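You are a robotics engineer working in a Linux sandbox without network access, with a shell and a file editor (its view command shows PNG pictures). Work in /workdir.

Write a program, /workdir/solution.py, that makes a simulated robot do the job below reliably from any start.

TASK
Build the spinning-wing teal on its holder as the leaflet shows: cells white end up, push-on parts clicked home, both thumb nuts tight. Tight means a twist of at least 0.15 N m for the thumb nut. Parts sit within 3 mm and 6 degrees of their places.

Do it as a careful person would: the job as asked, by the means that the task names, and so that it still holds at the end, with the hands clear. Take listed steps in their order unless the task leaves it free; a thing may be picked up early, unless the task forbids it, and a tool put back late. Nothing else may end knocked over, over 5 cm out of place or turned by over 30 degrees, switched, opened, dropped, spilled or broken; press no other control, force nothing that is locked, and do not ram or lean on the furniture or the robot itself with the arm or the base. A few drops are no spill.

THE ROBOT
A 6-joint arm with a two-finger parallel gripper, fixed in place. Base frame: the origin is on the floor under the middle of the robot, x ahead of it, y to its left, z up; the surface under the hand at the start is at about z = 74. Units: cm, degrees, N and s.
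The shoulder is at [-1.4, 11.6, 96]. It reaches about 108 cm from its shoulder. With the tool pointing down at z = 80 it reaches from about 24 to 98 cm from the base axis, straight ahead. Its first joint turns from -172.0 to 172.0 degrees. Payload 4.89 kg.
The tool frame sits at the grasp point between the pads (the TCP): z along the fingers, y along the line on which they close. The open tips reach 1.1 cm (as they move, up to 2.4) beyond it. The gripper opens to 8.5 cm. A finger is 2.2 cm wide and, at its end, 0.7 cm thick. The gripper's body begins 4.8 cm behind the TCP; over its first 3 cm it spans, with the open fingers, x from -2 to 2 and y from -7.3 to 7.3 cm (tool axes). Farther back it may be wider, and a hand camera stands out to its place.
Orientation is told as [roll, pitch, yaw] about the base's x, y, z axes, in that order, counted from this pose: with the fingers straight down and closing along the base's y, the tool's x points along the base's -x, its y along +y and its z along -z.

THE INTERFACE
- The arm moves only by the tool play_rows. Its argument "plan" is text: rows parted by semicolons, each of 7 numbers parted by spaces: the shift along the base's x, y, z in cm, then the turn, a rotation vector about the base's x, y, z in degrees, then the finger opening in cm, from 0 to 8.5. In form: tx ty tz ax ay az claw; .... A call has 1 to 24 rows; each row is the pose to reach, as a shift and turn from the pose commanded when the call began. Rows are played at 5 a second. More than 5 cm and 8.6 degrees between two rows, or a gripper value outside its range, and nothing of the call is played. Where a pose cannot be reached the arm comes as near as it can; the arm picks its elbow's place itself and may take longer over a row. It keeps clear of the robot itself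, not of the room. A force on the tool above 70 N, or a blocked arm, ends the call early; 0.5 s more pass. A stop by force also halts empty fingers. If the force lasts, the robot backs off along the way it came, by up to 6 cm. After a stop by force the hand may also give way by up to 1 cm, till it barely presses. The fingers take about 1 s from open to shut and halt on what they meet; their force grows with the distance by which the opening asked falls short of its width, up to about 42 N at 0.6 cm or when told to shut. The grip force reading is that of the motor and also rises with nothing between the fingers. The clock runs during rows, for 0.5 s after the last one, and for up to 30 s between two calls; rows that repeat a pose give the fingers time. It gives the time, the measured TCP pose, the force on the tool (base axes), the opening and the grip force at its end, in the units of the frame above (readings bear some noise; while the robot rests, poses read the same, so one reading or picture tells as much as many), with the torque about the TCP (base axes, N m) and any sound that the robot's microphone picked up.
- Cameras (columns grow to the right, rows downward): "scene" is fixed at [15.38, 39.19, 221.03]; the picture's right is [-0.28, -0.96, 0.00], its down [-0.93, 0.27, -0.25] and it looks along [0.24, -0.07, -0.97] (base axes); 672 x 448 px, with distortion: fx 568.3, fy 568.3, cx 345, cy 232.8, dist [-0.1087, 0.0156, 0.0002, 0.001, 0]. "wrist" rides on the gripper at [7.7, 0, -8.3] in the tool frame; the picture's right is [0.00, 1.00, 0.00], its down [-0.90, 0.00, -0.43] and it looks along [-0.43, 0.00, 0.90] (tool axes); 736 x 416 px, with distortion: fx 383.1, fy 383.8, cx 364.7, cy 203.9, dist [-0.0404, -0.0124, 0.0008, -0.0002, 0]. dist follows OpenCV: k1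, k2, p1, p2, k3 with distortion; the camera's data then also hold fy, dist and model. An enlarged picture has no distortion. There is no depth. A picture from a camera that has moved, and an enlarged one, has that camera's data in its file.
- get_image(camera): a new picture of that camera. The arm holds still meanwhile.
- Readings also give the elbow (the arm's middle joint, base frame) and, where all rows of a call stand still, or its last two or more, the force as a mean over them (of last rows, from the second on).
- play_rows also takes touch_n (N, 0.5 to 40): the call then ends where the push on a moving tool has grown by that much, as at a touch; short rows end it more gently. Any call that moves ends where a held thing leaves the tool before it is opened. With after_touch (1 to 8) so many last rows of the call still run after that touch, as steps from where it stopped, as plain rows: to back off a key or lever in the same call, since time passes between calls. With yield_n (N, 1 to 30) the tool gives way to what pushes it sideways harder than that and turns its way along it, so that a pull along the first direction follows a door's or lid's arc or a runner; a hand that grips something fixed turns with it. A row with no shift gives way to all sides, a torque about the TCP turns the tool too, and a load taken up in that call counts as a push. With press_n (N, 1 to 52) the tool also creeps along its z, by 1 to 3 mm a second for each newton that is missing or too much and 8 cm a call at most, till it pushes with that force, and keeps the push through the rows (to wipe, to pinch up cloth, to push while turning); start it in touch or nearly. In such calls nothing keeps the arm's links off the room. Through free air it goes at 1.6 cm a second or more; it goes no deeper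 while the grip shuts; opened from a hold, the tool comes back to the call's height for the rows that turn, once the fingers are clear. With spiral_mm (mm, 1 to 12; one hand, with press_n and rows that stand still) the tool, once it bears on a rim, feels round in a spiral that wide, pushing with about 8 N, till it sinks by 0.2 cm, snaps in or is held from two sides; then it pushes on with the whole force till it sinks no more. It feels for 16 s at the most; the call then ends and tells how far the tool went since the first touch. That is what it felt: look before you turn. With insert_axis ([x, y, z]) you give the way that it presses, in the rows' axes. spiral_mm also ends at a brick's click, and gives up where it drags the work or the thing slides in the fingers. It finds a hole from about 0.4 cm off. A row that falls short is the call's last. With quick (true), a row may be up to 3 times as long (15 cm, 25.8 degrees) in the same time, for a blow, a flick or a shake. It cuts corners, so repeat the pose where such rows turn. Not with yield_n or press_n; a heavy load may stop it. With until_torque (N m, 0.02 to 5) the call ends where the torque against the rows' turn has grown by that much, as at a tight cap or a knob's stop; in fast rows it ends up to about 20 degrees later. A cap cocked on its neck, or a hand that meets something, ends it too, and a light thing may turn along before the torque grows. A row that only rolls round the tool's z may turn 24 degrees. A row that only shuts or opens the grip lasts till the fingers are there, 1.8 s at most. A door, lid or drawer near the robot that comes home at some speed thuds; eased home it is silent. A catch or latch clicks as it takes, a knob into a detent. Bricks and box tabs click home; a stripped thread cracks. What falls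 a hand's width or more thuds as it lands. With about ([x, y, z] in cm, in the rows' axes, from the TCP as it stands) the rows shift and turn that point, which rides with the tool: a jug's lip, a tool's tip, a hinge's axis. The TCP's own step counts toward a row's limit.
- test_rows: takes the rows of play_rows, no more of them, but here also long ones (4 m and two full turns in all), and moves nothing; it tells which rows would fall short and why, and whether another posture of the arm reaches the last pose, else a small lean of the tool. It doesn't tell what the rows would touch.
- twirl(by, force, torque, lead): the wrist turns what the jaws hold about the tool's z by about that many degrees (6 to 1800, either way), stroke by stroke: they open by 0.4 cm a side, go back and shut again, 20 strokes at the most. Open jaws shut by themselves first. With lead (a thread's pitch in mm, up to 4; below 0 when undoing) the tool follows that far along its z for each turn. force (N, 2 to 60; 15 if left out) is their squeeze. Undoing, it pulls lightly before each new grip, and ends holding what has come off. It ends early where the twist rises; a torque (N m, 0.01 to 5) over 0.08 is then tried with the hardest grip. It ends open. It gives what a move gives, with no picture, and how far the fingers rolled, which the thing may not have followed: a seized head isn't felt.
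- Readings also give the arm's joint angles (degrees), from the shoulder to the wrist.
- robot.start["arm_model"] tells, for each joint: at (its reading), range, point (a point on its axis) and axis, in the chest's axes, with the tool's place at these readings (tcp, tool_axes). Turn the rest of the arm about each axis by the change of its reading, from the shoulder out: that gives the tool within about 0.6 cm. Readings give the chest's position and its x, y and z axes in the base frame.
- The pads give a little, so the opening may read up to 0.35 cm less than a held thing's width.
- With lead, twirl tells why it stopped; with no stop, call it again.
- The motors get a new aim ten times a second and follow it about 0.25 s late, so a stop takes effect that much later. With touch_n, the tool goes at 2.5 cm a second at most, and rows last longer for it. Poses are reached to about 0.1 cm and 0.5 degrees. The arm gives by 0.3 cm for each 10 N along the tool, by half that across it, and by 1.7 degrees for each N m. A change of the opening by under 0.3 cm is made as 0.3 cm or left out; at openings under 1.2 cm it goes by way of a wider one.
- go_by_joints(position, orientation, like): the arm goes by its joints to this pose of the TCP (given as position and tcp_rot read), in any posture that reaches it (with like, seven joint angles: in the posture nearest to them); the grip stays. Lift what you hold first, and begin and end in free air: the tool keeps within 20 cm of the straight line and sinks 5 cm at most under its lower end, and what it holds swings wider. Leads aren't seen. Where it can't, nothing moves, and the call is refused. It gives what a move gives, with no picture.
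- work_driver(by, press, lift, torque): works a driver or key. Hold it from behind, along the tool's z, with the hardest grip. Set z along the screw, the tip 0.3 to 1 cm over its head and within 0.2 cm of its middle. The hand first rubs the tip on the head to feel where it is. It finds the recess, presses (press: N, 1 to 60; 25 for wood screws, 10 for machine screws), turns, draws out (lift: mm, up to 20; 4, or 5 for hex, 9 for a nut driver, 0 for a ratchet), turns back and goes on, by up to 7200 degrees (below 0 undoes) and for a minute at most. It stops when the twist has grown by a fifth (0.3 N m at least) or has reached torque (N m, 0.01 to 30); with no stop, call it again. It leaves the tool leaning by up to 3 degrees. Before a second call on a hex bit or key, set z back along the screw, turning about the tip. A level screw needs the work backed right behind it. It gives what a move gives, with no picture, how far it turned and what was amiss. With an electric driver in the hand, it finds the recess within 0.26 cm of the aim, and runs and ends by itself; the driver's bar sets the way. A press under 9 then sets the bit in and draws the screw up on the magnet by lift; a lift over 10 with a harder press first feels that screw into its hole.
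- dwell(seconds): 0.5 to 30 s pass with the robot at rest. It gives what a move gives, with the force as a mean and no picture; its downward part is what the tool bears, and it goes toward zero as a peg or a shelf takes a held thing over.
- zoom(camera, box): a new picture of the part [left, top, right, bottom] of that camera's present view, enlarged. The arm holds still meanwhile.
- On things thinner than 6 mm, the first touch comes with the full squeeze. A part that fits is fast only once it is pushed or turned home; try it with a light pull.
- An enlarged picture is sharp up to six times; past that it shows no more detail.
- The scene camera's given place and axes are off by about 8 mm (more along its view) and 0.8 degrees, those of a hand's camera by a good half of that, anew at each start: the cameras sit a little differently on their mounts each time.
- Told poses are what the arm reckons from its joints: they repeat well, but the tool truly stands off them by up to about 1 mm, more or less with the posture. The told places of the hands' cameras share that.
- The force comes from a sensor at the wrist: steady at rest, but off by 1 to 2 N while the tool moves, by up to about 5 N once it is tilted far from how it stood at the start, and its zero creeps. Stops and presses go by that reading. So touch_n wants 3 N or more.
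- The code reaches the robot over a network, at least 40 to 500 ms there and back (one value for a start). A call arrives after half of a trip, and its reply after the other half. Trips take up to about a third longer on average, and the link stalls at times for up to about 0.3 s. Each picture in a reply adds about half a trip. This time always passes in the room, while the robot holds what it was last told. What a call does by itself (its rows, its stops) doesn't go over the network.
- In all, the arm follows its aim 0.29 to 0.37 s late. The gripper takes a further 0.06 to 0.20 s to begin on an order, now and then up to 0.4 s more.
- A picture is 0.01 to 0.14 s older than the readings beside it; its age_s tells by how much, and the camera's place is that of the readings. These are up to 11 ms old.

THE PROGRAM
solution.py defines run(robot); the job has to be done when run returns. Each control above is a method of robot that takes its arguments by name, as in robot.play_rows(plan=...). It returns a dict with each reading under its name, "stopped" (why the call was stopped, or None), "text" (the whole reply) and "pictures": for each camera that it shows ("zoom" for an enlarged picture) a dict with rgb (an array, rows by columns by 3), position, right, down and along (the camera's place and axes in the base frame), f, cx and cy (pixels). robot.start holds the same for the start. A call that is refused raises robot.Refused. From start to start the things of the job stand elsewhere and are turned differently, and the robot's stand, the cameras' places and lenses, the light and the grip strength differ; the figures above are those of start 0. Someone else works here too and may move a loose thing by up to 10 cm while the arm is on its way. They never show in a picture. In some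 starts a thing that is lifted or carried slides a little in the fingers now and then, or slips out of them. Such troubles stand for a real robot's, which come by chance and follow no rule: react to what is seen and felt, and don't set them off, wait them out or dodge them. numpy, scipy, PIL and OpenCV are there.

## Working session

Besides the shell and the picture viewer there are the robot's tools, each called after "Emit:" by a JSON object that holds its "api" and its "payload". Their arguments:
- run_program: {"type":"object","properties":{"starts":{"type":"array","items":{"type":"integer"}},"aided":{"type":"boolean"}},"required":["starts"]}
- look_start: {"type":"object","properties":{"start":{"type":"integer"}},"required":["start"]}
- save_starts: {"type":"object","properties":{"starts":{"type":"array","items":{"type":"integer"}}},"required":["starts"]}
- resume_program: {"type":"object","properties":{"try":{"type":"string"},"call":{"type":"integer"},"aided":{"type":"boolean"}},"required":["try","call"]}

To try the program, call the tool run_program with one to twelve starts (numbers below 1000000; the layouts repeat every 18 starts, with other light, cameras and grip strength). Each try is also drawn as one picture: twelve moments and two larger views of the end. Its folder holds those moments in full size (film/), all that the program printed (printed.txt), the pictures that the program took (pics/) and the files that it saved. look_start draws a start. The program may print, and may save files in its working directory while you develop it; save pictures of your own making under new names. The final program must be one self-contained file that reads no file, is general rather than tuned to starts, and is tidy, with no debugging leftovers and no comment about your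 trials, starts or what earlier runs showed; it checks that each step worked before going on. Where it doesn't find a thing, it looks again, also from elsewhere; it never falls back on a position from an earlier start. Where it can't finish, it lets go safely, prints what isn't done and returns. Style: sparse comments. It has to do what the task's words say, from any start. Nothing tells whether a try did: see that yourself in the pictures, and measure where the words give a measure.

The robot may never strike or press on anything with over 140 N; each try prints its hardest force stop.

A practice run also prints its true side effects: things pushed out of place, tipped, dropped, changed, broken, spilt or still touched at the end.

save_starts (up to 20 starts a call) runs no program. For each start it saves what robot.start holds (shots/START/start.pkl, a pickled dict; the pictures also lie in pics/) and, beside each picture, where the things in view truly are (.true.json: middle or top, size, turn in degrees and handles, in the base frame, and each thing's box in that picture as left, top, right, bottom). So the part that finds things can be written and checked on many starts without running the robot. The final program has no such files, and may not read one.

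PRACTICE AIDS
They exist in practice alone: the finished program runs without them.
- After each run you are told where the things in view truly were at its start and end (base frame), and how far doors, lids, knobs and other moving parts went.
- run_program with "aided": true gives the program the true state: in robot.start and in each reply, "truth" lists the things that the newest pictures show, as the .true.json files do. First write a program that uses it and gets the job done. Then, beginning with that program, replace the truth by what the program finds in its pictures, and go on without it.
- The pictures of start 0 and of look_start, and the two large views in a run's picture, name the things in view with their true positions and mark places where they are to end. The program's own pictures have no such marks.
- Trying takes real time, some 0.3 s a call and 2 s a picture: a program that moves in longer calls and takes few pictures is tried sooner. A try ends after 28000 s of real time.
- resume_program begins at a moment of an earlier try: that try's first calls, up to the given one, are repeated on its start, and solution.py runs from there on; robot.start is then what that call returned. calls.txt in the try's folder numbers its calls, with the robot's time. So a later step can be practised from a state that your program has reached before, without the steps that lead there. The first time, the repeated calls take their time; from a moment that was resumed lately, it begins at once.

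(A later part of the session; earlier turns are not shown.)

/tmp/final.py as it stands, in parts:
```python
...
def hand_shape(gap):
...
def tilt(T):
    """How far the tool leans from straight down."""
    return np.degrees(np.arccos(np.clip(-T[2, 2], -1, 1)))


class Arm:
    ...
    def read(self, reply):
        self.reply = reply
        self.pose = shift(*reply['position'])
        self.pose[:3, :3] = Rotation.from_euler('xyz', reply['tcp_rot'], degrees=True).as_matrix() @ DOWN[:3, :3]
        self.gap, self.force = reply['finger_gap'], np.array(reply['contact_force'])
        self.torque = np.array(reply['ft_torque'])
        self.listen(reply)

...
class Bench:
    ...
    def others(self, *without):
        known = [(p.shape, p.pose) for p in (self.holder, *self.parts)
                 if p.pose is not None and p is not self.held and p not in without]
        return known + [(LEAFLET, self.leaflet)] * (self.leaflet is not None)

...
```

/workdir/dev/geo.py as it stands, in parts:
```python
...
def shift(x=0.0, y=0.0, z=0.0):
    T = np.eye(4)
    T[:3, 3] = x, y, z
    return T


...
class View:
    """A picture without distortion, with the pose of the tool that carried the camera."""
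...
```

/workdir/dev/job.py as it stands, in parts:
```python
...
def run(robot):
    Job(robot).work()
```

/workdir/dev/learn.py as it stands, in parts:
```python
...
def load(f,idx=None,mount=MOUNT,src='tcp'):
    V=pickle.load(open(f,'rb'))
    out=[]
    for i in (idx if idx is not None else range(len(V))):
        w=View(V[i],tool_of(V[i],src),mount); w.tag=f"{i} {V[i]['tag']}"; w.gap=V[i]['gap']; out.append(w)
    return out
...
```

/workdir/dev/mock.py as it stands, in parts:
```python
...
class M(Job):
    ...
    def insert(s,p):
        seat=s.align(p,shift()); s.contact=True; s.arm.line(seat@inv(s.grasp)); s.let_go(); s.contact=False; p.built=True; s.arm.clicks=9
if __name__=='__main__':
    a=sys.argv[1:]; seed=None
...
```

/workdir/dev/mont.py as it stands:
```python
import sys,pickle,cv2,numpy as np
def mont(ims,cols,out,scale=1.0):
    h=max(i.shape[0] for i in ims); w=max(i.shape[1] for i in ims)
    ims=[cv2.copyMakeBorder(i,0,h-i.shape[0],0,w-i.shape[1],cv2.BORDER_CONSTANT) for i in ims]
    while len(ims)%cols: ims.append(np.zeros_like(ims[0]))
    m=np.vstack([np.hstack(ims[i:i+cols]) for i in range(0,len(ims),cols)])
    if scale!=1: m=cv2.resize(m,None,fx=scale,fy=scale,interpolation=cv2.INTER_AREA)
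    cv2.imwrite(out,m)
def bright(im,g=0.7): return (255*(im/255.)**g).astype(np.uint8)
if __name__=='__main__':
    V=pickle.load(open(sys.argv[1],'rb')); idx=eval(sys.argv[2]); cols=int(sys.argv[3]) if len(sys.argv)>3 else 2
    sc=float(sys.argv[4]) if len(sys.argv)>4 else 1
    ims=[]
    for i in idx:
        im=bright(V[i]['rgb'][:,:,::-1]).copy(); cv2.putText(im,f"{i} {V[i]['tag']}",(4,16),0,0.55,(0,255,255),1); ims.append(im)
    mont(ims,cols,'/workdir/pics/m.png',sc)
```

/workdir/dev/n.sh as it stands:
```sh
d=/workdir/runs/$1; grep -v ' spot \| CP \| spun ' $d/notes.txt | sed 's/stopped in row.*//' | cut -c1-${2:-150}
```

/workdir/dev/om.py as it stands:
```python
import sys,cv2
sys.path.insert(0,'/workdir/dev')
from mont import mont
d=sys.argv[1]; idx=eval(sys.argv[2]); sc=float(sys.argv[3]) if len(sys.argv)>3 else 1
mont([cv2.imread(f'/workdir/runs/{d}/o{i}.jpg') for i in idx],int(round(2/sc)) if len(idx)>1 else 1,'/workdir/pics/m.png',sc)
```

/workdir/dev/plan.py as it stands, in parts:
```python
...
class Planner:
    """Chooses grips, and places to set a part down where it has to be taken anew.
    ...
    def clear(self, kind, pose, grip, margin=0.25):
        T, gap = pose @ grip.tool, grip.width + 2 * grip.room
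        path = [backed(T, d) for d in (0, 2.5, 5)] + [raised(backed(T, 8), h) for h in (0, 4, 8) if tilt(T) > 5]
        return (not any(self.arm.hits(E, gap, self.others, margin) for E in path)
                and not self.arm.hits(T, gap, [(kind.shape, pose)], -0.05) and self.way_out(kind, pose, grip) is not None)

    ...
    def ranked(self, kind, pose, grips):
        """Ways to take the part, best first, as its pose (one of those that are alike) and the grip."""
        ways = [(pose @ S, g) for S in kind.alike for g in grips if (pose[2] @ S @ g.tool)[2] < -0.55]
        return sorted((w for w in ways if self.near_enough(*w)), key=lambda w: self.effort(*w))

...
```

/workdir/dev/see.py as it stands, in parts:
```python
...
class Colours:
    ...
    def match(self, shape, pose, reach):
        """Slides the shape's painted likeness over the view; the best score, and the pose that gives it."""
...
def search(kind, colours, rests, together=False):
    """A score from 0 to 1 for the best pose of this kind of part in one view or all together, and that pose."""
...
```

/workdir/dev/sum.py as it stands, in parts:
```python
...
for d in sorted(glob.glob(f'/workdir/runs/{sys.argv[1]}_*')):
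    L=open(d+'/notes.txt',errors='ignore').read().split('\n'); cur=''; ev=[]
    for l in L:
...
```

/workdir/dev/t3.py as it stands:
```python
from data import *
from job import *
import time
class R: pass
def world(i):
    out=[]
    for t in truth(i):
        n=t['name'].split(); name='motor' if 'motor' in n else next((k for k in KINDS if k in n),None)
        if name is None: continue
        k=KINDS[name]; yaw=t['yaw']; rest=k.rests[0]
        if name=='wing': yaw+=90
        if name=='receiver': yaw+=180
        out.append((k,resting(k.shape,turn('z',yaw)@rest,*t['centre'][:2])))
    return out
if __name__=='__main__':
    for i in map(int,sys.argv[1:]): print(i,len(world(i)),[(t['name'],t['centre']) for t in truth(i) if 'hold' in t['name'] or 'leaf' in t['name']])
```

Emit:
{"api": "run_program", "payload": {"starts": [110,111,112,113,114,115,116,117,118,119,120,121]}}

```text
start 110: the program ran to its end; ended at 318 s after 120 calls; force stops 0; side effects: none; picture: runs/036_start110/film.png
truly, at the start (base frame, cm): battery cell middle [41.1, 25.7, 75.6], turned 40.0 degrees; battery cell middle [52.9, 81.3, 75.6], turned -151.0 degrees; teal tail middle [71.2, -0.3, 74.4], turned 175.0 degrees; back shell middle [62.7, 60.0, 77.2], turned 169.0 degrees; belly shell middle [59.3, 41.4, 78.5], turned -14.0 degrees; wing motor middle [66.2, 20.7, 76.2], turned -75.0 degrees; battery bridge middle [42.4, 62.4, 74.5], turned -55.0 degrees; remote receiver middle [66.3, 12.2, 74.6], turned -45.0 degrees; thumb nut middle [63.4, 71.8, 74.7], turned 171.0 degrees; thumb nut middle [66.7, 76.8, 74.7], turned 2.0 degrees; teal head middle [79.5, 21.4, 75.7], turned 91.0 degrees; decoy wing middle [49.1, -2.8, 76.0], turned 1.0 degrees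; decoy wing middle [59.2, -2.3, 76.0], turned -3.0 degrees
truly, at the end (base frame, cm): battery cell middle [41.1, 25.7, 75.6], turned 40.0 degrees; battery cell middle [52.9, 81.3, 75.6], turned -151.0 degrees; teal tail middle [71.2, -0.3, 74.4], turned 175.0 degrees; back shell middle [62.7, 60.0, 77.2], turned 169.0 degrees; belly shell middle [59.6, 29.0, 82.5], turned 180.0 degrees; wing motor middle [56.6, 24.3, 84.2], turned 132.0 degrees; battery bridge middle [42.4, 62.4, 74.5], turned -55.0 degrees; remote receiver middle [66.3, 12.2, 74.6], turned -45.0 degrees; thumb nut middle [63.4, 71.8, 74.7], turned 171.0 degrees; thumb nut middle [66.7, 76.8, 74.7], turned 2.0 degrees; teal head middle [79.5, 21.4, 75.7], turned 91.0 degrees; decoy wing middle [49.1, -2.8, 76.0], turned 1.0 degrees; decoy wing middle [59.2, -2.3, 76.0], turned -3.0 degrees
Not done: the wing motor was not found; not in place: wing motor, receiver, front cell, rear cell, battery bridge, tail, back shell, front thumb nut, rear thumb nut, head, right wing, left wing

start 111: the program ran to its end; ended at 505 s after 193 calls; force stops 0; side effects: none; picture: runs/036_start111/film.png
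truly, at the start (base frame, cm): battery cell middle [52.7, 29.9, 75.6], turned 163.0 degrees; battery cell middle [54.4, 64.9, 75.6], turned 49.0 degrees; teal tail middle [77.9, 24.7, 74.4], turned -95.0 degrees; back shell middle [73.3, 73.9, 77.2], turned -175.0 degrees; belly shell middle [61.6, 50.3, 78.5], turned -164.0 degrees; wing motor middle [80.0, 1.9, 76.2], turned -68.0 degrees; battery bridge middle [49.5, 72.9, 74.5], turned -100.0 degrees; remote receiver middle [56.1, 18.7, 74.6], turned -120.0 degrees; thumb nut middle [82.4, 55.2, 74.7], turned 94.0 degrees; thumb nut middle [49.4, 66.1, 74.7], turned -6.0 degrees; teal head middle [80.5, 34.6, 75.7], turned 6.0 degrees; decoy wing middle [54.3, -4.0, 76.0], turned 0.0 degrees; decoy wing middle [63.7, -1.9, 76.0], turned -2.0 degrees
truly, at the end (base frame, cm): battery cell middle [45.9, 30.0, 75.6], turned 157.0 degrees; battery cell middle [54.4, 64.9, 75.6], turned 49.0 degrees; teal tail middle [74.3, 20.0, 74.4], turned -156.0 degrees; back shell middle [73.3, 73.9, 77.2], turned -175.0 degrees; belly shell middle [64.6, 29.0, 82.5], turned -180.0 degrees; wing motor middle [64.4, 28.0, 82.7], turned -161.0 degrees; battery bridge middle [49.5, 72.9, 74.5], turned -100.0 degrees; remote receiver middle [56.1, 18.7, 74.6], turned -120.0 degrees; thumb nut middle [82.4, 55.2, 74.7], turned 94.0 degrees; thumb nut middle [49.4, 66.1, 74.7], turned -6.0 degrees; teal head middle [64.2, 15.8, 76.6], turned -119.0 degrees; decoy wing middle [54.3, -4.0, 76.0], turned 0.0 degrees; decoy wing middle [63.7, -1.9, 76.0], turned -2.0 degrees
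Not done: the wing motor was not found; not in place: wing motor, receiver, front cell, rear cell, battery bridge, tail, back shell, front thumb nut, rear thumb nut, head, right wing, left wing

start 112: the program ran to its end; ended at 932 s after 454 calls; force stops 0; side effects: none; picture: runs/036_start112/film.png
truly, at the start (base frame, cm): battery cell middle [46.1, 18.6, 75.6], turned -173.0 degrees; battery cell middle [41.9, 59.4, 75.6], turned -57.0 degrees; teal tail middle [41.1, -17.1, 74.4], turned -58.0 degrees; back shell middle [60.9, 49.5, 77.2], turned -179.0 degrees; belly shell middle [55.1, 33.1, 78.5], turned -10.0 degrees; wing motor middle [52.8, 10.9, 76.2], turned -87.0 degrees; battery bridge middle [55.8, 65.4, 74.5], turned -126.0 degrees; remote receiver middle [76.1, 15.8, 74.6], turned -145.0 degrees; thumb nut middle [66.6, 60.9, 74.7], turned 123.0 degrees; thumb nut middle [73.2, 60.1, 74.7], turned 138.0 degrees; teal head middle [75.1, -9.1, 75.7], turned 172.0 degrees; decoy wing middle [49.8, -12.6, 76.0], turned -2.0 degrees; decoy wing middle [60.3, -14.0, 76.0], turned 0.0 degrees
truly, at the end (base frame, cm): battery cell middle [64.4, 19.0, 81.0], turned -102.0 degrees; teal tail middle [72.0, 18.9, 81.5], turned 179.0 degrees; back shell middle [57.1, 38.3, 77.1], turned 122.0 degrees; belly shell middle [59.6, 19.0, 82.5], turned 180.0 degrees; wing motor middle [57.4, 19.0, 81.6], turned 179.0 degrees; battery bridge middle [65.5, 19.0, 83.4], turned 180.0 degrees; remote receiver middle [61.6, 19.0, 81.7], turned 180.0 degrees; thumb nut middle [66.6, 60.9, 74.7], turned 123.0 degrees; thumb nut middle [73.2, 60.1, 74.7], turned 138.0 degrees; teal head middle [75.1, -9.1, 75.7], turned 172.0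 degrees; decoy wing middle [49.8, -12.6, 76.0], turned -2.0 degrees; decoy wing middle [60.3, -14.1, 76.0], turned 0.0 degrees
Not done: the back shell was not found; not in place: back shell, front thumb nut, rear thumb nut, head, right wing, left wing

start 113: the program ran to its end; ended at 199 s after 84 calls; force stops 0; side effects: none; picture: runs/036_start113/film.png
truly, at the start (base frame, cm): battery cell middle [34.8, 35.2, 75.6], turned -59.0 degrees; battery cell middle [38.3, 69.4, 75.6], turned -41.0 degrees; teal tail middle [37.1, 4.5, 74.4], turned -15.0 degrees; back shell middle [62.6, 52.0, 77.2], turned -168.0 degrees; belly shell middle [54.5, 27.9, 78.5], turned -175.0 degrees; wing motor middle [47.9, 2.8, 76.2], turned -64.0 degrees; battery bridge middle [39.3, 62.4, 74.5], turned -178.0 degrees; remote receiver middle [34.8, -11.6, 74.6], turned -143.0 degrees; thumb nut middle [48.4, 67.6, 74.7], turned -62.0 degrees; thumb nut middle [70.5, 67.3, 74.7], turned 75.0 degrees; teal head middle [69.1, 8.1, 75.7], turned 124.0 degrees; decoy wing middle [44.3, -14.0, 76.0], turned 0.0 degrees; decoy wing middle [53.8, -14.5, 76.0], turned -1.0 degrees; leaflet middle [87.5, 16.7, 87.3], turned -92.0 degrees
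truly, at the end (base frame, cm): battery cell middle [34.8, 35.2, 75.6], turned -59.0 degrees; battery cell middle [38.3, 69.4, 75.6], turned -41.0 degrees; teal tail middle [37.1, 4.5, 74.4], turned -15.0 degrees; back shell middle [62.6, 52.0, 77.2], turned -168.0 degrees; belly shell middle [54.6, 19.0, 82.5], turned 180.0 degrees; wing motor middle [38.2, 8.6, 76.2], turned 35.0 degrees; battery bridge middle [39.3, 62.4, 74.5], turned -178.0 degrees; remote receiver middle [34.8, -11.6, 74.6], turned -143.0 degrees; thumb nut middle [48.4, 67.6, 74.7], turned -62.0 degrees; thumb nut middle [70.5, 67.3, 74.7], turned 75.0 degrees; teal head middle [69.1, 8.1, 75.7], turned 124.0 degrees; decoy wing middle [44.3, -14.0, 76.0], turned 0.0 degrees; decoy wing middle [53.8, -14.5, 76.0], turned -1.0 degrees
Not done: the wing motor was not found; not in place: wing motor, receiver, front cell, rear cell, battery bridge, tail, back shell, front thumb nut, rear thumb nut, head, right wing, left wing

start 114: the program ran to its end; ended at 559 s after 274 calls; force stops 0; side effects: none; picture: runs/036_start114/film.png
truly, at the start (base frame, cm): battery cell middle [57.6, 14.0, 75.6], turned 23.0 degrees; battery cell middle [60.2, 56.2, 75.6], turned -78.0 degrees; teal tail middle [50.8, 13.2, 74.4], turned 113.0 degrees; back shell middle [68.7, 42.1, 77.2], turned -180.0 degrees; belly shell middle [56.1, 25.5, 78.5], turned 179.0 degrees; wing motor middle [60.3, 0.2, 76.2], turned -117.0 degrees; battery bridge middle [52.0, 53.4, 74.5], turned 17.0 degrees; remote receiver middle [45.8, -8.5, 74.6], turned 125.0 degrees; thumb nut middle [76.3, 51.5, 74.7], turned 112.0 degrees; thumb nut middle [45.3, 42.6, 74.7], turned 28.0 degrees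; teal head middle [75.5, 7.7, 75.7], turned -142.0 degrees; decoy wing middle [54.3, -24.0, 76.0], turned 0.0 degrees; decoy wing middle [65.3, -24.0, 76.0], turned 0.0 degrees
truly, at the end (base frame, cm): battery cell middle [69.4, 9.0, 81.0], turned -120.0 degrees; teal tail middle [46.0, 12.0, 74.4], turned -180.0 degrees; back shell middle [68.7, 42.1, 77.2], turned -180.0 degrees; belly shell middle [64.6, 9.0, 82.5], turned 180.0 degrees; wing motor middle [62.4, 9.0, 81.6], turned 180.0 degrees; battery bridge middle [70.5, 9.0, 83.5], turned 0.0 degrees; remote receiver middle [66.6, 9.0, 81.7], turned 180.0 degrees; thumb nut middle [76.3, 51.5, 74.7], turned 112.0 degrees; thumb nut middle [45.3, 42.6, 74.7], turned 28.0 degrees; teal head middle [67.2, -13.2, 75.7], turned -163.0 degrees; decoy wing middle [54.3, -24.0, 76.0], turned 0.0 degrees; decoy wing middle [65.4, -24.1, 76.0], turned -1.0 degrees
Not done: the battery bridge was not found; not in place: battery bridge, tail, back shell, front thumb nut, rear thumb nut, head, right wing, left wing

start 115: the program ran to its end; ended at 202 s after 63 calls; force stops 0; side effects: none; picture: runs/036_start115/film.png
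truly, at the start (base frame, cm): battery cell middle [50.7, 31.6, 75.6], turned -60.0 degrees; battery cell middle [67.2, 54.4, 75.6], turned -168.0 degrees; teal tail middle [53.7, 6.0, 74.4], turned -29.0 degrees; back shell middle [61.1, 42.5, 77.2], turned 176.0 degrees; belly shell middle [69.0, 23.7, 78.5], turned -173.0 degrees; wing motor middle [65.9, 0.0, 76.2], turned 101.0 degrees; battery bridge middle [47.3, 67.8, 74.5], turned -106.0 degrees; remote receiver middle [44.6, 2.8, 74.6], turned -11.0 degrees; thumb nut middle [68.0, 60.9, 74.7], turned 69.0 degrees; thumb nut middle [53.9, 52.1, 74.7], turned -32.0 degrees; teal head middle [78.2, -7.2, 75.7], turned -51.0 degrees; decoy wing middle [54.3, -19.0, 76.0], turned 0.0 degrees; decoy wing middle [65.1, -17.7, 76.0], turned -5.0 degrees
truly, at the end (base frame, cm): battery cell middle [50.7, 31.6, 75.6], turned -60.0 degrees; battery cell middle [67.2, 54.4, 75.6], turned -168.0 degrees; teal tail middle [53.7, 6.0, 74.4], turned -29.0 degrees; back shell middle [61.1, 42.5, 77.2], turned 176.0 degrees; belly shell middle [64.6, 14.0, 82.6], turned -180.0 degrees; wing motor middle [65.9, 0.0, 76.2], turned 101.0 degrees; battery bridge middle [47.3, 67.8, 74.5], turned -106.0 degrees; remote receiver middle [44.6, 2.8, 74.6], turned -11.0 degrees; thumb nut middle [68.0, 60.9, 74.7], turned 69.0 degrees; thumb nut middle [53.9, 52.1, 74.7], turned -32.0 degrees; teal head middle [78.2, -7.2, 75.7], turned -51.0 degrees; decoy wing middle [54.3, -19.0, 76.0], turned 0.0 degrees; decoy wing middle [65.1, -17.7, 76.0], turned -5.0 degrees
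Not done: the belly shell was not found; not in place: belly shell, wing motor, receiver, front cell, rear cell, battery bridge, tail, back shell, front thumb nut, rear thumb nut, head, right wing, left wing

start 116: the program ran to its end; ended at 1146 s after 510 calls; force stops 0; side effects: none; picture: runs/036_start116/film.png
truly, at the start (base frame, cm): battery cell middle [35.4, 8.5, 75.6], turned 52.0 degrees; battery cell middle [38.2, 62.3, 75.6], turned -14.0 degrees; teal tail middle [65.0, 20.4, 74.4], turned -162.0 degrees; back shell middle [53.4, 50.0, 77.2], turned -178.0 degrees; belly shell middle [47.5, 32.3, 78.5], turned -171.0 degrees; wing motor middle [60.6, 9.6, 76.2], turned -27.0 degrees; battery bridge middle [35.3, 50.6, 74.5], turned 159.0 degrees; remote receiver middle [65.7, 30.9, 74.6], turned 84.0 degrees; thumb nut middle [36.8, 69.0, 74.7], turned 122.0 degrees; teal head middle [60.4, -2.8, 75.7], turned 13.0 degrees; decoy wing middle [39.0, -12.8, 76.0], turned 0.0 degrees; decoy wing middle [49.5, -11.6, 76.0], turned -1.0 degrees; leaflet middle [82.5, 20.6, 87.3], turned -92.0 degrees
truly, at the end (base frame, cm): battery cell middle [54.5, 19.0, 81.0], turned 60.0 degrees; battery cell middle [53.2, 21.5, 80.2], turned 79.0 degrees; teal tail middle [50.0, 7.4, 74.4], turned 128.0 degrees; back shell middle [53.4, 50.0, 77.2], turned -178.0 degrees; belly shell middle [49.6, 19.0, 82.5], turned 180.0 degrees; wing motor middle [47.4, 19.0, 81.6], turned 180.0 degrees; battery bridge middle [35.3, 50.6, 74.5], turned 159.0 degrees; remote receiver middle [51.6, 19.0, 81.7], turned 180.0 degrees; thumb nut middle [36.8, 69.0, 74.7], turned 122.0 degrees; teal head middle [59.2, -2.1, 75.4], turned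 -12.0 degrees; decoy wing middle [39.0, -12.8, 76.0], turned 0.0 degrees; decoy wing middle [49.5, -11.6, 76.0], turned -1.0 degrees
Not done: the rear cell was not found; not in place: rear cell, battery bridge, tail, back shell, front thumb nut, rear thumb nut, head, right wing, left wing

start 117: the program ran to its end; ended at 487 s after 207 calls; force stops 0; side effects: none; picture: runs/036_start117/film.png
truly, at the start (base frame, cm): battery cell middle [42.9, 11.5, 75.6], turned -148.0 degrees; battery cell middle [58.9, 73.5, 75.6], turned 177.0 degrees; teal tail middle [39.6, -14.7, 74.4], turned -49.0 degrees; back shell middle [61.3, 49.0, 77.2], turned -180.0 degrees; belly shell middle [54.6, 34.9, 78.5], turned 174.0 degrees; wing motor middle [55.8, 4.3, 76.2], turned -48.0 degrees; battery bridge middle [50.5, 64.6, 74.5], turned -94.0 degrees; remote receiver middle [64.7, 10.8, 74.6], turned 26.0 degrees; thumb nut middle [62.8, 68.2, 74.7], turned -125.0 degrees; thumb nut middle [80.1, 55.6, 74.7], turned -54.0 degrees; teal head middle [75.0, 34.3, 75.7], turned -19.0 degrees; decoy wing middle [49.5, -12.0, 76.0], turned -5.0 degrees; decoy wing middle [60.3, -14.0, 76.0], turned 0.0 degrees
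truly, at the end (base frame, cm): battery cell middle [53.1, 10.3, 74.8], turned 58.0 degrees; teal tail middle [39.6, -14.7, 74.4], turned -49.0 degrees; back shell middle [61.3, 49.0, 77.2], turned -180.0 degrees; belly shell middle [59.6, 19.0, 82.5], turned -180.0 degrees; wing motor middle [57.4, 19.0, 81.6], turned 180.0 degrees; remote receiver middle [61.6, 19.0, 81.7], turned 0.0 degrees; teal head middle [75.0, 34.3, 75.7], turned -19.0 degrees; decoy wing middle [49.5, -12.0, 76.0], turned -5.0 degrees; decoy wing middle [60.3, -14.0, 76.0], turned 0.0 degrees
Not done: there is no way to take the front cell; not in place: front cell, rear cell, battery bridge, tail, back shell, front thumb nut, rear thumb nut, head, right wing, left wing

start 118: the program ran to its end; ended at 1346 s after 593 calls; force stops 1, the hardest at 70 N; side effects: none; picture: runs/036_start118/film.png
truly, at the start (base frame, cm): battery cell middle [64.1, 19.0, 75.6], turned -6.0 degrees; battery cell middle [63.5, 63.3, 75.6], turned -88.0 degrees; teal tail middle [68.7, -20.0, 74.4], turned 179.0 degrees; back shell middle [57.1, 45.8, 77.2], turned -2.0 degrees; belly shell middle [55.3, 31.6, 78.5], turned 176.0 degrees; wing motor middle [49.0, 5.0, 76.2], turned -66.0 degrees; battery bridge middle [38.3, 57.3, 74.5], turned -5.0 degrees; remote receiver middle [36.1, 24.8, 74.6], turned 126.0 degrees; thumb nut middle [37.8, 48.0, 74.7], turned 147.0 degrees; thumb nut middle [34.0, 66.7, 74.7], turned -69.0 degrees; teal head middle [71.3, 14.4, 75.7], turned -172.0 degrees; decoy wing middle [44.9, -17.5, 76.0], turned 5.0 degrees; decoy wing middle [55.3, -19.0, 76.0], turned 0.0 degrees
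truly, at the end (base frame, cm): teal tail middle [67.1, 14.0, 81.5], turned 180.0 degrees; back shell middle [54.9, 14.0, 85.2], turned 180.0 degrees; belly shell middle [54.6, 14.0, 82.5], turned -180.0 degrees; thumb nut middle [48.5, 16.4, 86.4], turned 114.0 degrees; thumb nut middle [44.0, 24.0, 74.7], turned -147.0 degrees; teal head middle [65.3, -6.0, 75.4], turned 159.0 degrees; decoy wing middle [44.9, -17.5, 76.0], turned 5.0 degrees; decoy wing middle [55.3, -19.0, 76.0], turned 0.0 degrees
Not done: the front thumb nut could not be put in its place; not in place: front thumb nut, rear thumb nut, head, right wing, left wing

start 119: the program ran to its end; ended at 348 s after 148 calls; force stops 0; side effects: none; picture: runs/036_start119/film.png
truly, at the start (base frame, cm): battery cell middle [47.3, 43.9, 75.6], turned -21.0 degrees; battery cell middle [43.3, 67.9, 75.6], turned 151.0 degrees; teal tail middle [55.5, 8.0, 74.4], turned -27.0 degrees; back shell middle [65.0, 56.5, 77.2], turned 180.0 degrees; belly shell middle [60.1, 34.5, 78.5], turned 2.0 degrees; wing motor middle [54.6, 18.4, 76.2], turned 102.0 degrees; battery bridge middle [62.0, 73.9, 74.5], turned -158.0 degrees; remote receiver middle [65.6, 13.2, 74.6], turned -49.0 degrees; thumb nut middle [44.7, 58.8, 74.7], turned 173.0 degrees; thumb nut middle [54.2, 67.0, 74.7], turned -110.0 degrees; teal head middle [76.7, 2.5, 75.7], turned 153.0 degrees; decoy wing middle [54.0, -7.5, 76.0], turned -3.0 degrees; decoy wing middle [65.3, -9.0, 76.0], turned 0.0 degrees
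truly, at the end (base frame, cm): battery cell middle [47.3, 43.9, 75.6], turned -21.0 degrees; battery cell middle [43.3, 67.9, 75.6], turned 151.0 degrees; teal tail middle [55.5, 8.0, 74.4], turned -27.0 degrees; back shell middle [65.0, 56.5, 77.2], turned 180.0 degrees; belly shell middle [64.6, 24.0, 82.5], turned -180.0 degrees; wing motor middle [62.4, 24.0, 81.7], turned -180.0 degrees; battery bridge middle [62.0, 73.9, 74.5], turned -158.0 degrees; remote receiver middle [65.6, 13.2, 74.6], turned -49.0 degrees; thumb nut middle [44.7, 58.8, 74.7], turned 173.0 degrees; thumb nut middle [54.2, 67.0, 74.7], turned -110.0 degrees; teal head middle [76.7, 2.5, 75.7], turned 153.0 degrees; decoy wing middle [54.0, -7.5, 76.0], turned -3.0 degrees; decoy wing middle [65.3, -9.0, 76.0], turned 0.0 degrees
Not done: the wing motor was not found; not in place: wing motor, receiver, front cell, rear cell, battery bridge, tail, back shell, front thumb nut, rear thumb nut, head, right wing, left wing

start 120: the program ran to its end; ended at 280 s after 116 calls; force stops 0; side effects: none; picture: runs/036_start120/film.png
truly, at the start (base frame, cm): battery cell middle [35.4, 7.1, 75.6], turned 75.0 degrees; battery cell middle [56.7, 59.4, 75.6], turned -61.0 degrees; teal tail middle [47.2, 2.7, 74.4], turned 91.0 degrees; back shell middle [56.2, 47.2, 77.2], turned 174.0 degrees; belly shell middle [50.6, 30.0, 78.5], turned 180.0 degrees; wing motor middle [45.8, 14.1, 76.2], turned -106.0 degrees; battery bridge middle [35.5, 42.6, 74.5], turned -25.0 degrees; remote receiver middle [57.2, 2.9, 74.6], turned -179.0 degrees; thumb nut middle [38.3, 59.0, 74.7], turned -75.0 degrees; thumb nut middle [66.1, 62.5, 74.7], turned 87.0 degrees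; teal head middle [77.3, -15.7, 75.7], turned -166.0 degrees; decoy wing middle [45.6, -19.2, 76.0], turned 4.0 degrees; decoy wing middle [55.3, -19.0, 76.0], turned 0.0 degrees
truly, at the end (base frame, cm): battery cell middle [35.4, 7.1, 75.6], turned 75.0 degrees; battery cell middle [56.7, 59.4, 75.6], turned -61.0 degrees; teal tail middle [47.2, 2.7, 74.4], turned 91.0 degrees; back shell middle [56.2, 47.2, 77.2], turned 174.0 degrees; belly shell middle [54.6, 14.0, 82.5], turned -180.0 degrees; wing motor middle [55.8, 12.0, 83.6], turned 178.0 degrees; battery bridge middle [35.5, 42.6, 74.5], turned -25.0 degrees; remote receiver middle [57.2, 2.9, 74.6], turned -179.0 degrees; thumb nut middle [38.3, 59.0, 74.7], turned -75.0 degrees; thumb nut middle [66.1, 62.5, 74.7], turned 87.0 degrees; teal head middle [77.3, -15.7, 75.7], turned -166.0 degrees; decoy wing middle [45.6, -19.2, 76.0], turned 4.0 degrees; decoy wing middle [55.3, -19.0, 76.0], turned 0.0 degrees
Not done: the wing motor was not found; not in place: wing motor, receiver, front cell, rear cell, battery bridge, tail, back shell, front thumb nut, rear thumb nut, head, right wing, left wing

start 121: the program ran to its end; ended at 282 s after 96 calls; force stops 0; side effects: none; picture: runs/036_start121/film.png
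truly, at the start (base frame, cm): battery cell middle [33.7, 14.8, 75.6], turned -140.0 degrees; battery cell middle [37.0, 54.6, 75.6], turned 66.0 degrees; teal tail middle [56.9, -7.5, 74.4], turned -17.0 degrees; back shell middle [51.3, 39.0, 77.2], turned -180.0 degrees; belly shell middle [44.1, 25.0, 78.5], turned 7.0 degrees; wing motor middle [42.9, -6.6, 76.2], turned -119.0 degrees; battery bridge middle [48.5, 55.4, 74.5], turned -171.0 degrees; remote receiver middle [31.9, -11.5, 74.6], turned -104.0 degrees; thumb nut middle [70.4, 36.7, 74.7], turned -22.0 degrees; thumb nut middle [43.8, 47.7, 74.7], turned 105.0 degrees; teal head middle [37.9, 7.0, 75.7], turned 56.0 degrees; decoy wing middle [40.0, -21.8, 76.0], turned 2.0 degrees; decoy wing middle [50.3, -24.0, 76.0], turned 0.0 degrees
truly, at the end (base frame, cm): battery cell middle [33.7, 14.8, 75.6], turned -140.0 degrees; battery cell middle [37.0, 54.6, 75.6], turned 66.0 degrees; teal tail middle [56.9, -7.5, 74.4], turned -17.0 degrees; back shell middle [51.3, 39.0, 77.2], turned -180.0 degrees; belly shell middle [49.6, 9.0, 82.6], turned 180.0 degrees; wing motor middle [42.9, -6.6, 76.2], turned -119.0 degrees; battery bridge middle [48.5, 55.4, 74.5], turned -171.0 degrees; remote receiver middle [31.9, -11.5, 74.6], turned -104.0 degrees; thumb nut middle [70.4, 36.7, 74.7], turned -22.0 degrees; thumb nut middle [43.8, 47.7, 74.7], turned 105.0 degrees; teal head middle [30.1, 36.1, 76.6], turned -46.0 degrees; decoy wing middle [40.0, -21.8, 76.0], turned 2.0 degrees; decoy wing middle [50.3, -24.0, 76.0], turned 0.0 degrees
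Not done: the belly shell was not found; not in place: belly shell, wing motor, receiver, front cell, rear cell, battery bridge, tail, back shell, front thumb nut, rear thumb nut, head, right wing, left wing
```

```bash
cd /workdir; rm dev/drops.txt; python3 - <<'E'
import re,glob,numpy as np
for pat in ('runs/02[0-9]_*','runs/03[034]_*','runs/036_*'):
  print('\n',pat)
  for d in sorted(glob.glob(pat)):
    try: L=open(d+'/log.txt').read().split('\n')
    except: continue
    duck=None; last=None; drop=False
    for i,l in enumerate(L):
        if l.startswith('# calib'): duck=np.array([float(x) for x in re.findall(r'<(.*?)\|',l)[-1].split()])-[2.2,0,0]
        if l.startswith('# pick'):
            m=re.search(r'time_s=([\d.]+).*?position=\[(.*?)\]',L[i-1]); last=(float(m.group(1)),np.array(eval(m.group(2))))
        if l.startswith('# DROP'): drop=True
        if l.startswith('# SLIPPED') and duck is not None and last:
            m=re.search(r'time_s=([\d.]+).*?position=\[(.*?)\]',L[i-1]); p=np.array(eval(m.group(2)))-duck
            print('%s%s%s(%.0f,%.0f,%.0f)'%(d[-3:]+':' if '036' in d else '','D' if drop else '',l.split('<')[0].replace(' shell','').split()[-1][:3],*p),end=' '); drop=False
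E
```

```text
 runs/02[0-9]_*
hea(8,-23,5) mot(-5,-12,15) 
 runs/03[034]_*
cel(-15,-9,11) win(-0,-15,9) bri(-10,46,11) cel(-7,-7,16) cel(-4,-17,8) bel(-4,12,12) nut(-7,25,13) bel(-6,5,12) mot(-12,-15,19) bri(4,11,12) bac(-1,32,21) win(-1,-11,10) mot(6,-8,16) mot(-6,-15,15) rec(5,-16,12) rec(-7,-16,12) nut(9,2,18) nut(-1,7,17) hea(-19,-10,7) win(-10,-26,19) nut(-5,22,13) win(-3,-16,9) nut(7,25,18) nut(-9,19,13) hea(11,-20,8) rec(-1,-13,15) bac(7,20,22) cel(-1,16,16) cel(-6,25,11) nut(-6,3,16) nut(-7,27,6) rec(-3,-14,10) bri(-0,45,12) win(1,-27,6) 
 runs/036_*
110:Dbel(1,10,12) 110:Dmot(-2,-3,15) 111:Dcel(-17,1,7) 111:Dtai(8,-8,13) 111:Dbel(-1,3,12) 111:Dbel(-1,6,12) 111:Dmot(-1,-1,17) 112:Dmot(-5,-12,16) 112:Dcel(-1,3,16) 112:Dbri(7,5,13) 112:Dbri(6,14,4) 112:Dtai(4,-19,14) 112:Dtai(8,-8,15) 112:Dbac(0,0,22) 113:Dmot(-2,-4,19) 114:Dhea(7,-14,13) 114:Dmot(-2,-5,15) 114:Dmot(-2,-2,15) 114:Dbri(6,0,13) 115:Dbel(-1,0,10) 116:Dtai(-2,-13,10) 116:Dmot(7,-6,17) 116:mot(8,-7,17) 116:Dmot(5,-4,17) 116:mot(14,-24,15) 116:Drec(15,-13,17) 116:rec(15,-13,10) 116:Drec(12,-14,12) 116:Dcel(4,13,16) 116:Dcel(5,-0,16) 117:Drec(4,-10,15) 117:Drec(5,-14,13) 117:Dcel(-17,-7,16) 117:Dcel(1,-4,16) 118:Dmot(-7,-13,8) 118:Dmot(-7,-13,19) 118:Drec(0,3,17) 118:Drec(-4,21,12) 118:Dbri(-16,43,12) 118:Dbri(2,19,13) 118:Dtai(12,0,16) 118:Dtai(16,-10,4) 118:Dnut(-6,-0,17) 118:Dnut(-9,6,16) 119:Dbel(-2,7,12) 119:Dbel(-1,4,12) 119:Dmot(-17,-5,21) 119:Dmot(-1,-0,13) 120:bel(-5,16,6) 120:Dmot(-1,0,13) 121:Dbel(-2,4,12) 121:Dbel(-1,0,10) 
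```

```bash
cd /workdir; ls runs/036_start110 | grep -v '^[ov][0-9]' | head -20; ls runs/036_start110/film | head -20; ls runs/036_start110/pics | tail -3; python3 - <<'E'
import cv2,glob,re,numpy as np
ims=[]
for s in (110,111,112,113,116,117,118,120):
    d=f'runs/036_start{s}'
    L=open(d+'/notes.txt').read().split('\n')
    n=int([l for l in L if 'SLIPPED' in l][-1].split()[0])
    P=sorted(glob.glob(d+'/pics/*zoom*.png')+glob.glob(d+'/pics/*zoom*.jpg'))
    f=next(p for p in P if int(re.search(r'pics/(\d+)',p).group(1))>n)
    im=cv2.imread(f); im=(255*(im/255.)**0.75).astype(np.uint8); h,w=im.shape[:2]
    im=cv2.resize(im[:,w//6:w*5//6],(400,340)); cv2.putText(im,str(s),(4,20),0,0.7,(0,255,255),2); ims.append(im)
cv2.imwrite('pics/m.png',np.vstack([np.hstack(ims[:4]),np.hstack(ims[4:])]))
E
```

```text
calls.txt
cp21.pkl
cp38.pkl
cp45.pkl
cp47.pkl
cp60.pkl
cp74.pkl
cp81.pkl
cp87.pkl
film
film.png
log.txt
notes.txt
pics
printed.txt
solution.py
texts.pkl
00_0s.png
01_20s.png
02_37s.png
03_75s.png
04_97s.png
05_121s.png
06_149s.png
07_168s.png
08_202s.png
09_240s.png
10_281s.png
11_318s.png
144_zoom.png
146_zoom.json
146_zoom.png
```

View /workdir/pics/m.png

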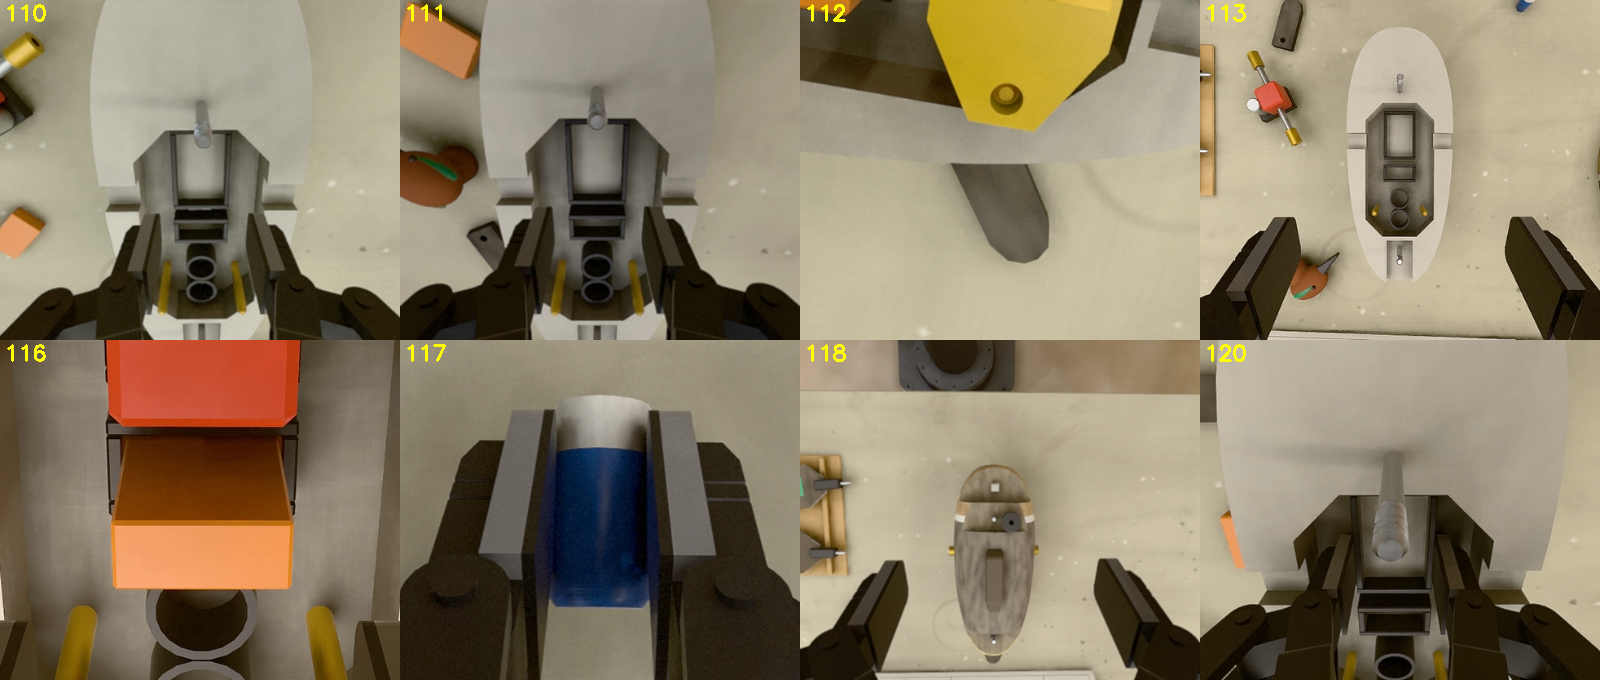

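```bash
cd /workdir; cat > dev/after.py <<'E'
"""pictures after the last slip: python3 dev/after.py RUN k starts..."""
import cv2,glob,re,sys,numpy as np
def zooms(d):
    calls=[int(l.split()[0]) for l in open(d+'/log.txt') if re.match(r'\d+ zoom',l)]
    P=sorted(glob.glob(d+'/pics/*zoom*.png'),key=lambda p:int(re.search(r'pics/(\d+)',p).group(1)))
    return list(zip(calls,P))
if __name__=='__main__':
    ims=[]
    for s in sys.argv[3:]:
        d=f'/workdir/runs/{sys.argv[1]}_start{s}'
        n=int([l for l in open(d+'/notes.txt') if 'SLIPPED' in l][-1].split()[0])
        f=[p for c,p in zooms(d) if c>n][int(sys.argv[2])]
        im=cv2.imread(f); im=(255*(im/255.)**0.75).astype(np.uint8); h,w=im.shape[:2]
        im=cv2.resize(im[h//8:h*7//8,w//4:w*3//4],(400,340)); cv2.putText(im,str(s),(4,20),0,0.7,(0,255,255),2); ims.append(im)
    ims+=[0*ims[0]]*(-len(ims)%4)
    cv2.imwrite('/workdir/pics/m.png',np.vstack([np.hstack(ims[i:i+4]) for i in range(0,len(ims),4)]))
E
python3 dev/after.py 036 0 110 111 112 113 116 117 118 120; for s in 113 117 118; do sh dev/n.sh 036_start$s 120 | tail -$((s==118?30:8)); done
```

```text
47 pick wing motor 0.00 <0.03 -0.06 -0.05|0.2 -0.1 0.1> [-0.20 0.10 0.70]
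48 DROP wing motor 17 [-2.58 -5.12 15.29]
49 SLIPPED wing motor <52.25 14.54 93.39|47.5 -173.6 0.5> None None
54 belly 0.89 <0.00 0.01 -0.01|-0.0 0.0 -0.0> #7
54 belly 0.89 <0.00 0.01 -0.01|-0.0 0.0 -0.0> #8
83 inspect wing motor 0.00 None #9
83 inspect wing motor 0.00 None #10
83 TROUBLE the wing motor was not found
192 inspect front cell 0.76 <48.02 4.00 74.01|-0.1 -0.0 -7.4> #44
194 locate front cell 0.82 <-0.01 -0.00 0.03|-0.1 0.1 -0.0> #45
197 pick front cell -0.01 <-0.04 0.09 -0.03|0.1 0.1 0.1> [-1.40 -0.80 0.30]
198 DROP front cell 6 [-0.83 -6.50 12.38]
199 SLIPPED front cell <60.81 14.60 90.41|-2.4 -179.8 -0.0> None thud
206 inspect front cell 0.68 <54.49 9.45 74.86|-109.4 30.9 109.5> #46
206 inspect front cell 0.68 <54.49 9.45 74.86|-109.4 30.9 109.5> #47
206 TROUBLE there is no way to take the front cell
536 mark 0.69 <0.00 0.01 -0.00|-0.0 0.0 0.0> #128
538 touch <-0.03 -0.01 1.15|-0.1 -0.1 0.1> 5 [-1.60 -0.20 -0.60] None
539 touch <-0.05 -0.02 1.04|-0.4 0.1 0.2> 14 [-0.90 0.50 0.80] None
540 spiral <0.07 -0.07 0.97|-1.9 2.3 -0.1> [0.00 -0.50 0.70] None 
544 held front thumb nut 0.95 <-0.01 -0.00 0.02|0.0 0.1 0.1> free 0.94 <-0.03 -0.00 0.04|0.1 -0.1 0.2> #129
544 mark 0.54 <0.01 -0.02 -0.00|-0.0 0.0 -0.0> #130
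546 touch <-0.02 0.02 1.03|-0.2 0.1 -0.2> 5 [-0.60 0.50 0.50] None
547 touch <-0.02 0.03 1.03|-0.1 -0.0 -0.2> 14 [-0.80 0.00 1.60] None
548 spiral <0.07 0.06 1.02|-0.7 1.1 0.5> [1.10 0.50 -0.10] None 
552 held front thumb nut 0.94 <-0.01 0.00 0.02|-0.0 0.1 -0.0> free 0.94 <-0.03 0.00 0.04|-0.0 -0.0 -0.1> #131
554 down front thumb nut <0.02 -0.02 -0.12|0.2 0.1 0.2> [-0.30 0.70 0.10]
560 inspect front thumb nut 0.91 <43.97 23.99 74.01|-0.0 0.0 0.7> #132
560 inspect front thumb nut 0.91 <43.97 23.99 74.01|-0.0 0.0 0.7> #133
562 locate front thumb nut 0.91 <0.00 -0.04 -0.03|-0.0 -0.0 -0.0> #134
565 pick front thumb nut -0.02 <-0.01 0.04 -0.04|0.1 -0.0 0.2> [-0.10 0.20 0.40]
568 held front thumb nut 0.94 <-0.01 0.01 0.04|-0.1 -0.1 -0.0> free 0.93 <-0.06 0.01 0.10|-0.1 -0.4 -0.0> #135
568 mark 0.46 <0.01 -0.02 0.00|-0.0 -0.0 -0.0> #136
570 touch <-0.06 0.01 1.01|0.3 -0.1 0.4> 5 [-1.30 0.40 0.60] None
571 touch <-0.06 0.03 1.01|0.3 -0.1 0.4> 14 [-0.90 0.50 1.10] None
572 spiral <0.04 0.04 0.92|-2.6 1.6 1.0> [0.40 0.50 1.00] None 
576 held front thumb nut 0.95 <-0.01 0.00 0.02|-0.1 0.9 0.0> free 0.96 <-0.04 0.00 0.06|-0.2 0.8 0.0> #137
576 mark 0.59 <0.01 0.02 -0.00|0.0 0.0 0.0> #138
578 touch <0.05 0.00 1.00|-0.2 -0.4 -0.1> 5 [-0.70 -0.10 0.80] None
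579 touch <0.04 -0.00 0.99|-0.5 -0.3 -0.0> 14 [-0.60 -0.10 1.20] None
580 spiral <0.00 -0.02 1.00|0.3 0.2 -1.3> [-0.30 0.30 0.80] None 
584 held front thumb nut 0.96 <-0.01 0.00 0.02|-0.1 1.0 0.0> free 0.96 <-0.03 0.00 0.05|-0.2 0.9 0.0> #139
586 down front thumb nut <0.03 0.00 -0.11|0.1 0.0 0.2> [-0.90 0.20 0.10]
592 inspect front thumb nut 0.90 <44.00 24.06 73.99|-0.0 0.0 -4.1> #140
592 inspect front thumb nut 0.90 <44.00 24.06 73.99|-0.0 0.0 -4.1> #141
592 TROUBLE the front thumb nut could not be put in its place
```

View /workdir/pics/m.png

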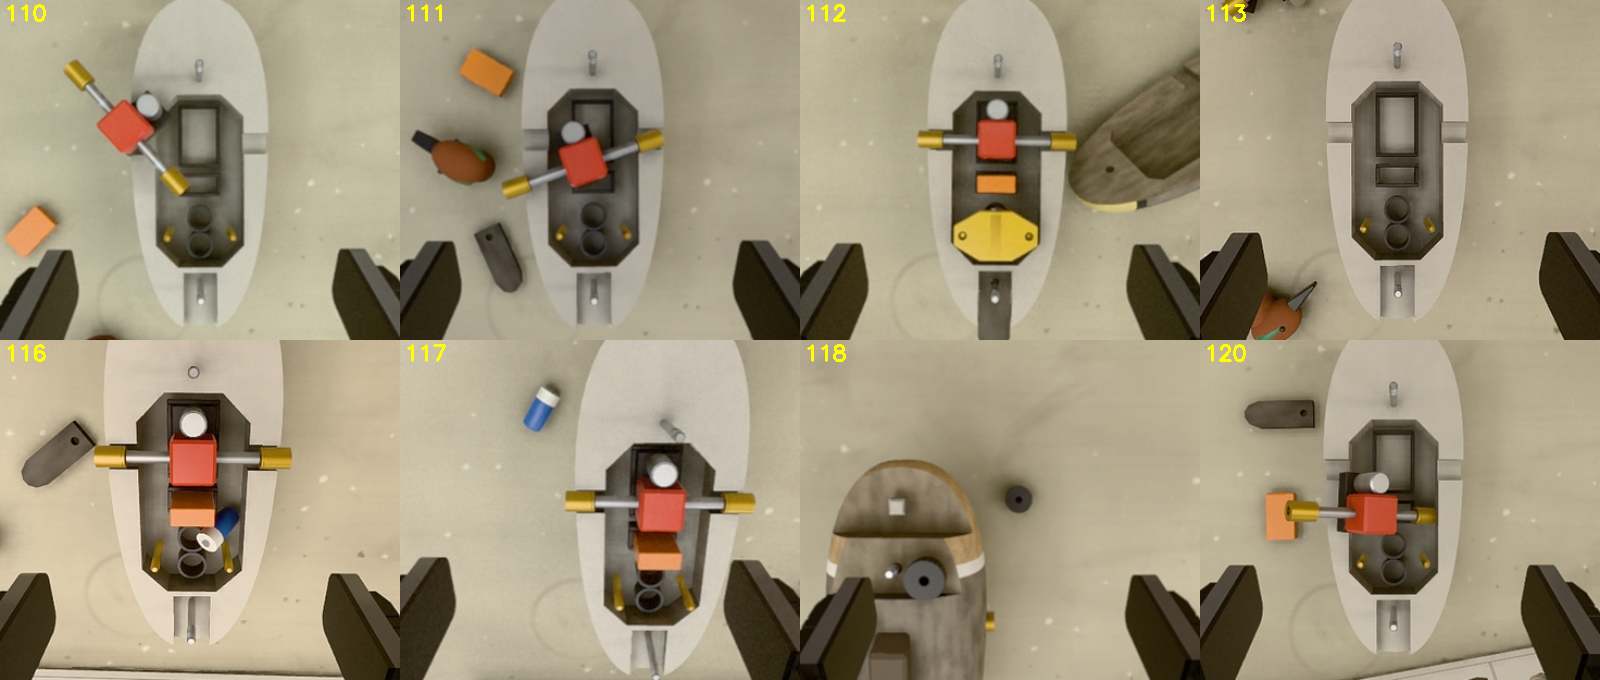

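```bash
cd /workdir
grep ' spot ' runs/036_start113/notes.txt | grep motor | cut -c1-100; ls runs/036_start117/cp* | tail -2
cat > dev/load.py <<'E'
"""offline state from a run: job from a checkpoint, views from its pictures"""
import sys,json; sys.path.insert(0,'/workdir/dev')
from mock import *
from after import zooms
import glob,re,cv2
def P4(p,r):
    T=shift(*p); T[:3,:3]=Rotation.from_rotvec(r,degrees=True).as_matrix(); return T
def state(run,n=1e9):
    d='/workdir/runs/'+run; c=max(k for k in (int(re.search(r'cp(\d+)',f).group(1)) for f in glob.glob(d+'/cp*.pkl')) if k<=n)
    cp=pickle.load(open(f'{d}/cp{c}.pkl','rb'))
    j=M(int(run.split('start')[1])%18); j.__dict__.update(cp['rest']); j.holder.__dict__.update(cp['holder']); j.arm.__dict__.update(cp['arm'])
    for p,x in zip(j.parts,cp['parts']): p.__dict__.update({k:v for k,v in x.items() if k!='name'})
    j.was=None if cp['held'] is None else j.parts[cp['held']]; j.arm.holding=0
    return j
def views_of(run,j,a,b=1e9):
    out=[]
    for c,f in zooms('/workdir/runs/'+run):
        if a<c<=b:
            pic=json.load(open(f[:-3]+'json')); pic['rgb']=cv2.imread(f)[:,:,::-1].copy()
            told=shift(*pic['position']); told[:3,:3]=Rotation.from_matrix(np.column_stack([pic['right'],pic['down'],pic['along']])).as_matrix()
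            tool=told@inv(MOUNT); tool[:3,3]-=np.median(j.arm.biases,axis=0)
            out.append(View(pic,tool,j.arm.mount,[(hand_shape(8.5),tool)])); out[-1].n=c
    return out
E
cat > /tmp/t117.py <<'E'
import sys; sys.path.insert(0,'/workdir/dev')
from load import *
j=state('036_start117'); p=j.was; p.pose=P4((54.49,9.45,74.86),(-109.4,30.9,109.5))
print(j.duck[:3,3],[(q.name[:6],q.pose[:2,3].round()) for q in j.parts if not q.built and q.pose is not None and np.linalg.norm(q.pose[:2,3]-p.pose[:2,3])<25])
pl=Planner(j.arm,j.others(p)); ways=pl.ranked(p.kind,p.pose,p.kind.grips); print(len(ways))
t=time.time(); ok=[w for w in ways[::7] if pl.clear(p.kind,*w)]; print(len(ok),time.time()-t,sorted({round(tilt(w[0]@w[1].tool)) for w in ok}))
print(j.way(pl,p) is not None)
E
python3 /tmp/t117.py; python3 dev/om.py 036_start113 "[9,10]"
```

```text
21 spot wing motor 0.77 <47.52 3.63 74.00|0.0 0.0 -63.5>
56 spot wing motor 0.00 None
58 spot wing motor 0.00 None
70 spot wing motor 0.00 None
70 spot wing motor 0.00 None
79 spot wing motor 0.00 None
79 spot wing motor 0.52 <39.89 9.77 75.49|27.4 -86.9 27.4>
runs/036_start117/cp83.pkl
runs/036_start117/cp93.pklTraceback (most recent call last):
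  File "/tmp/t117.py", line 3, in <module>
    j=state('036_start117'); p=j.was; p.pose=P4((54.49,9.45,74.86),(-109.4,30.9,109.5))
                                      ^^^^^^
AttributeError: 'NoneType' object has no attribute 'pose' and no __dict__ for setting new attributes
```

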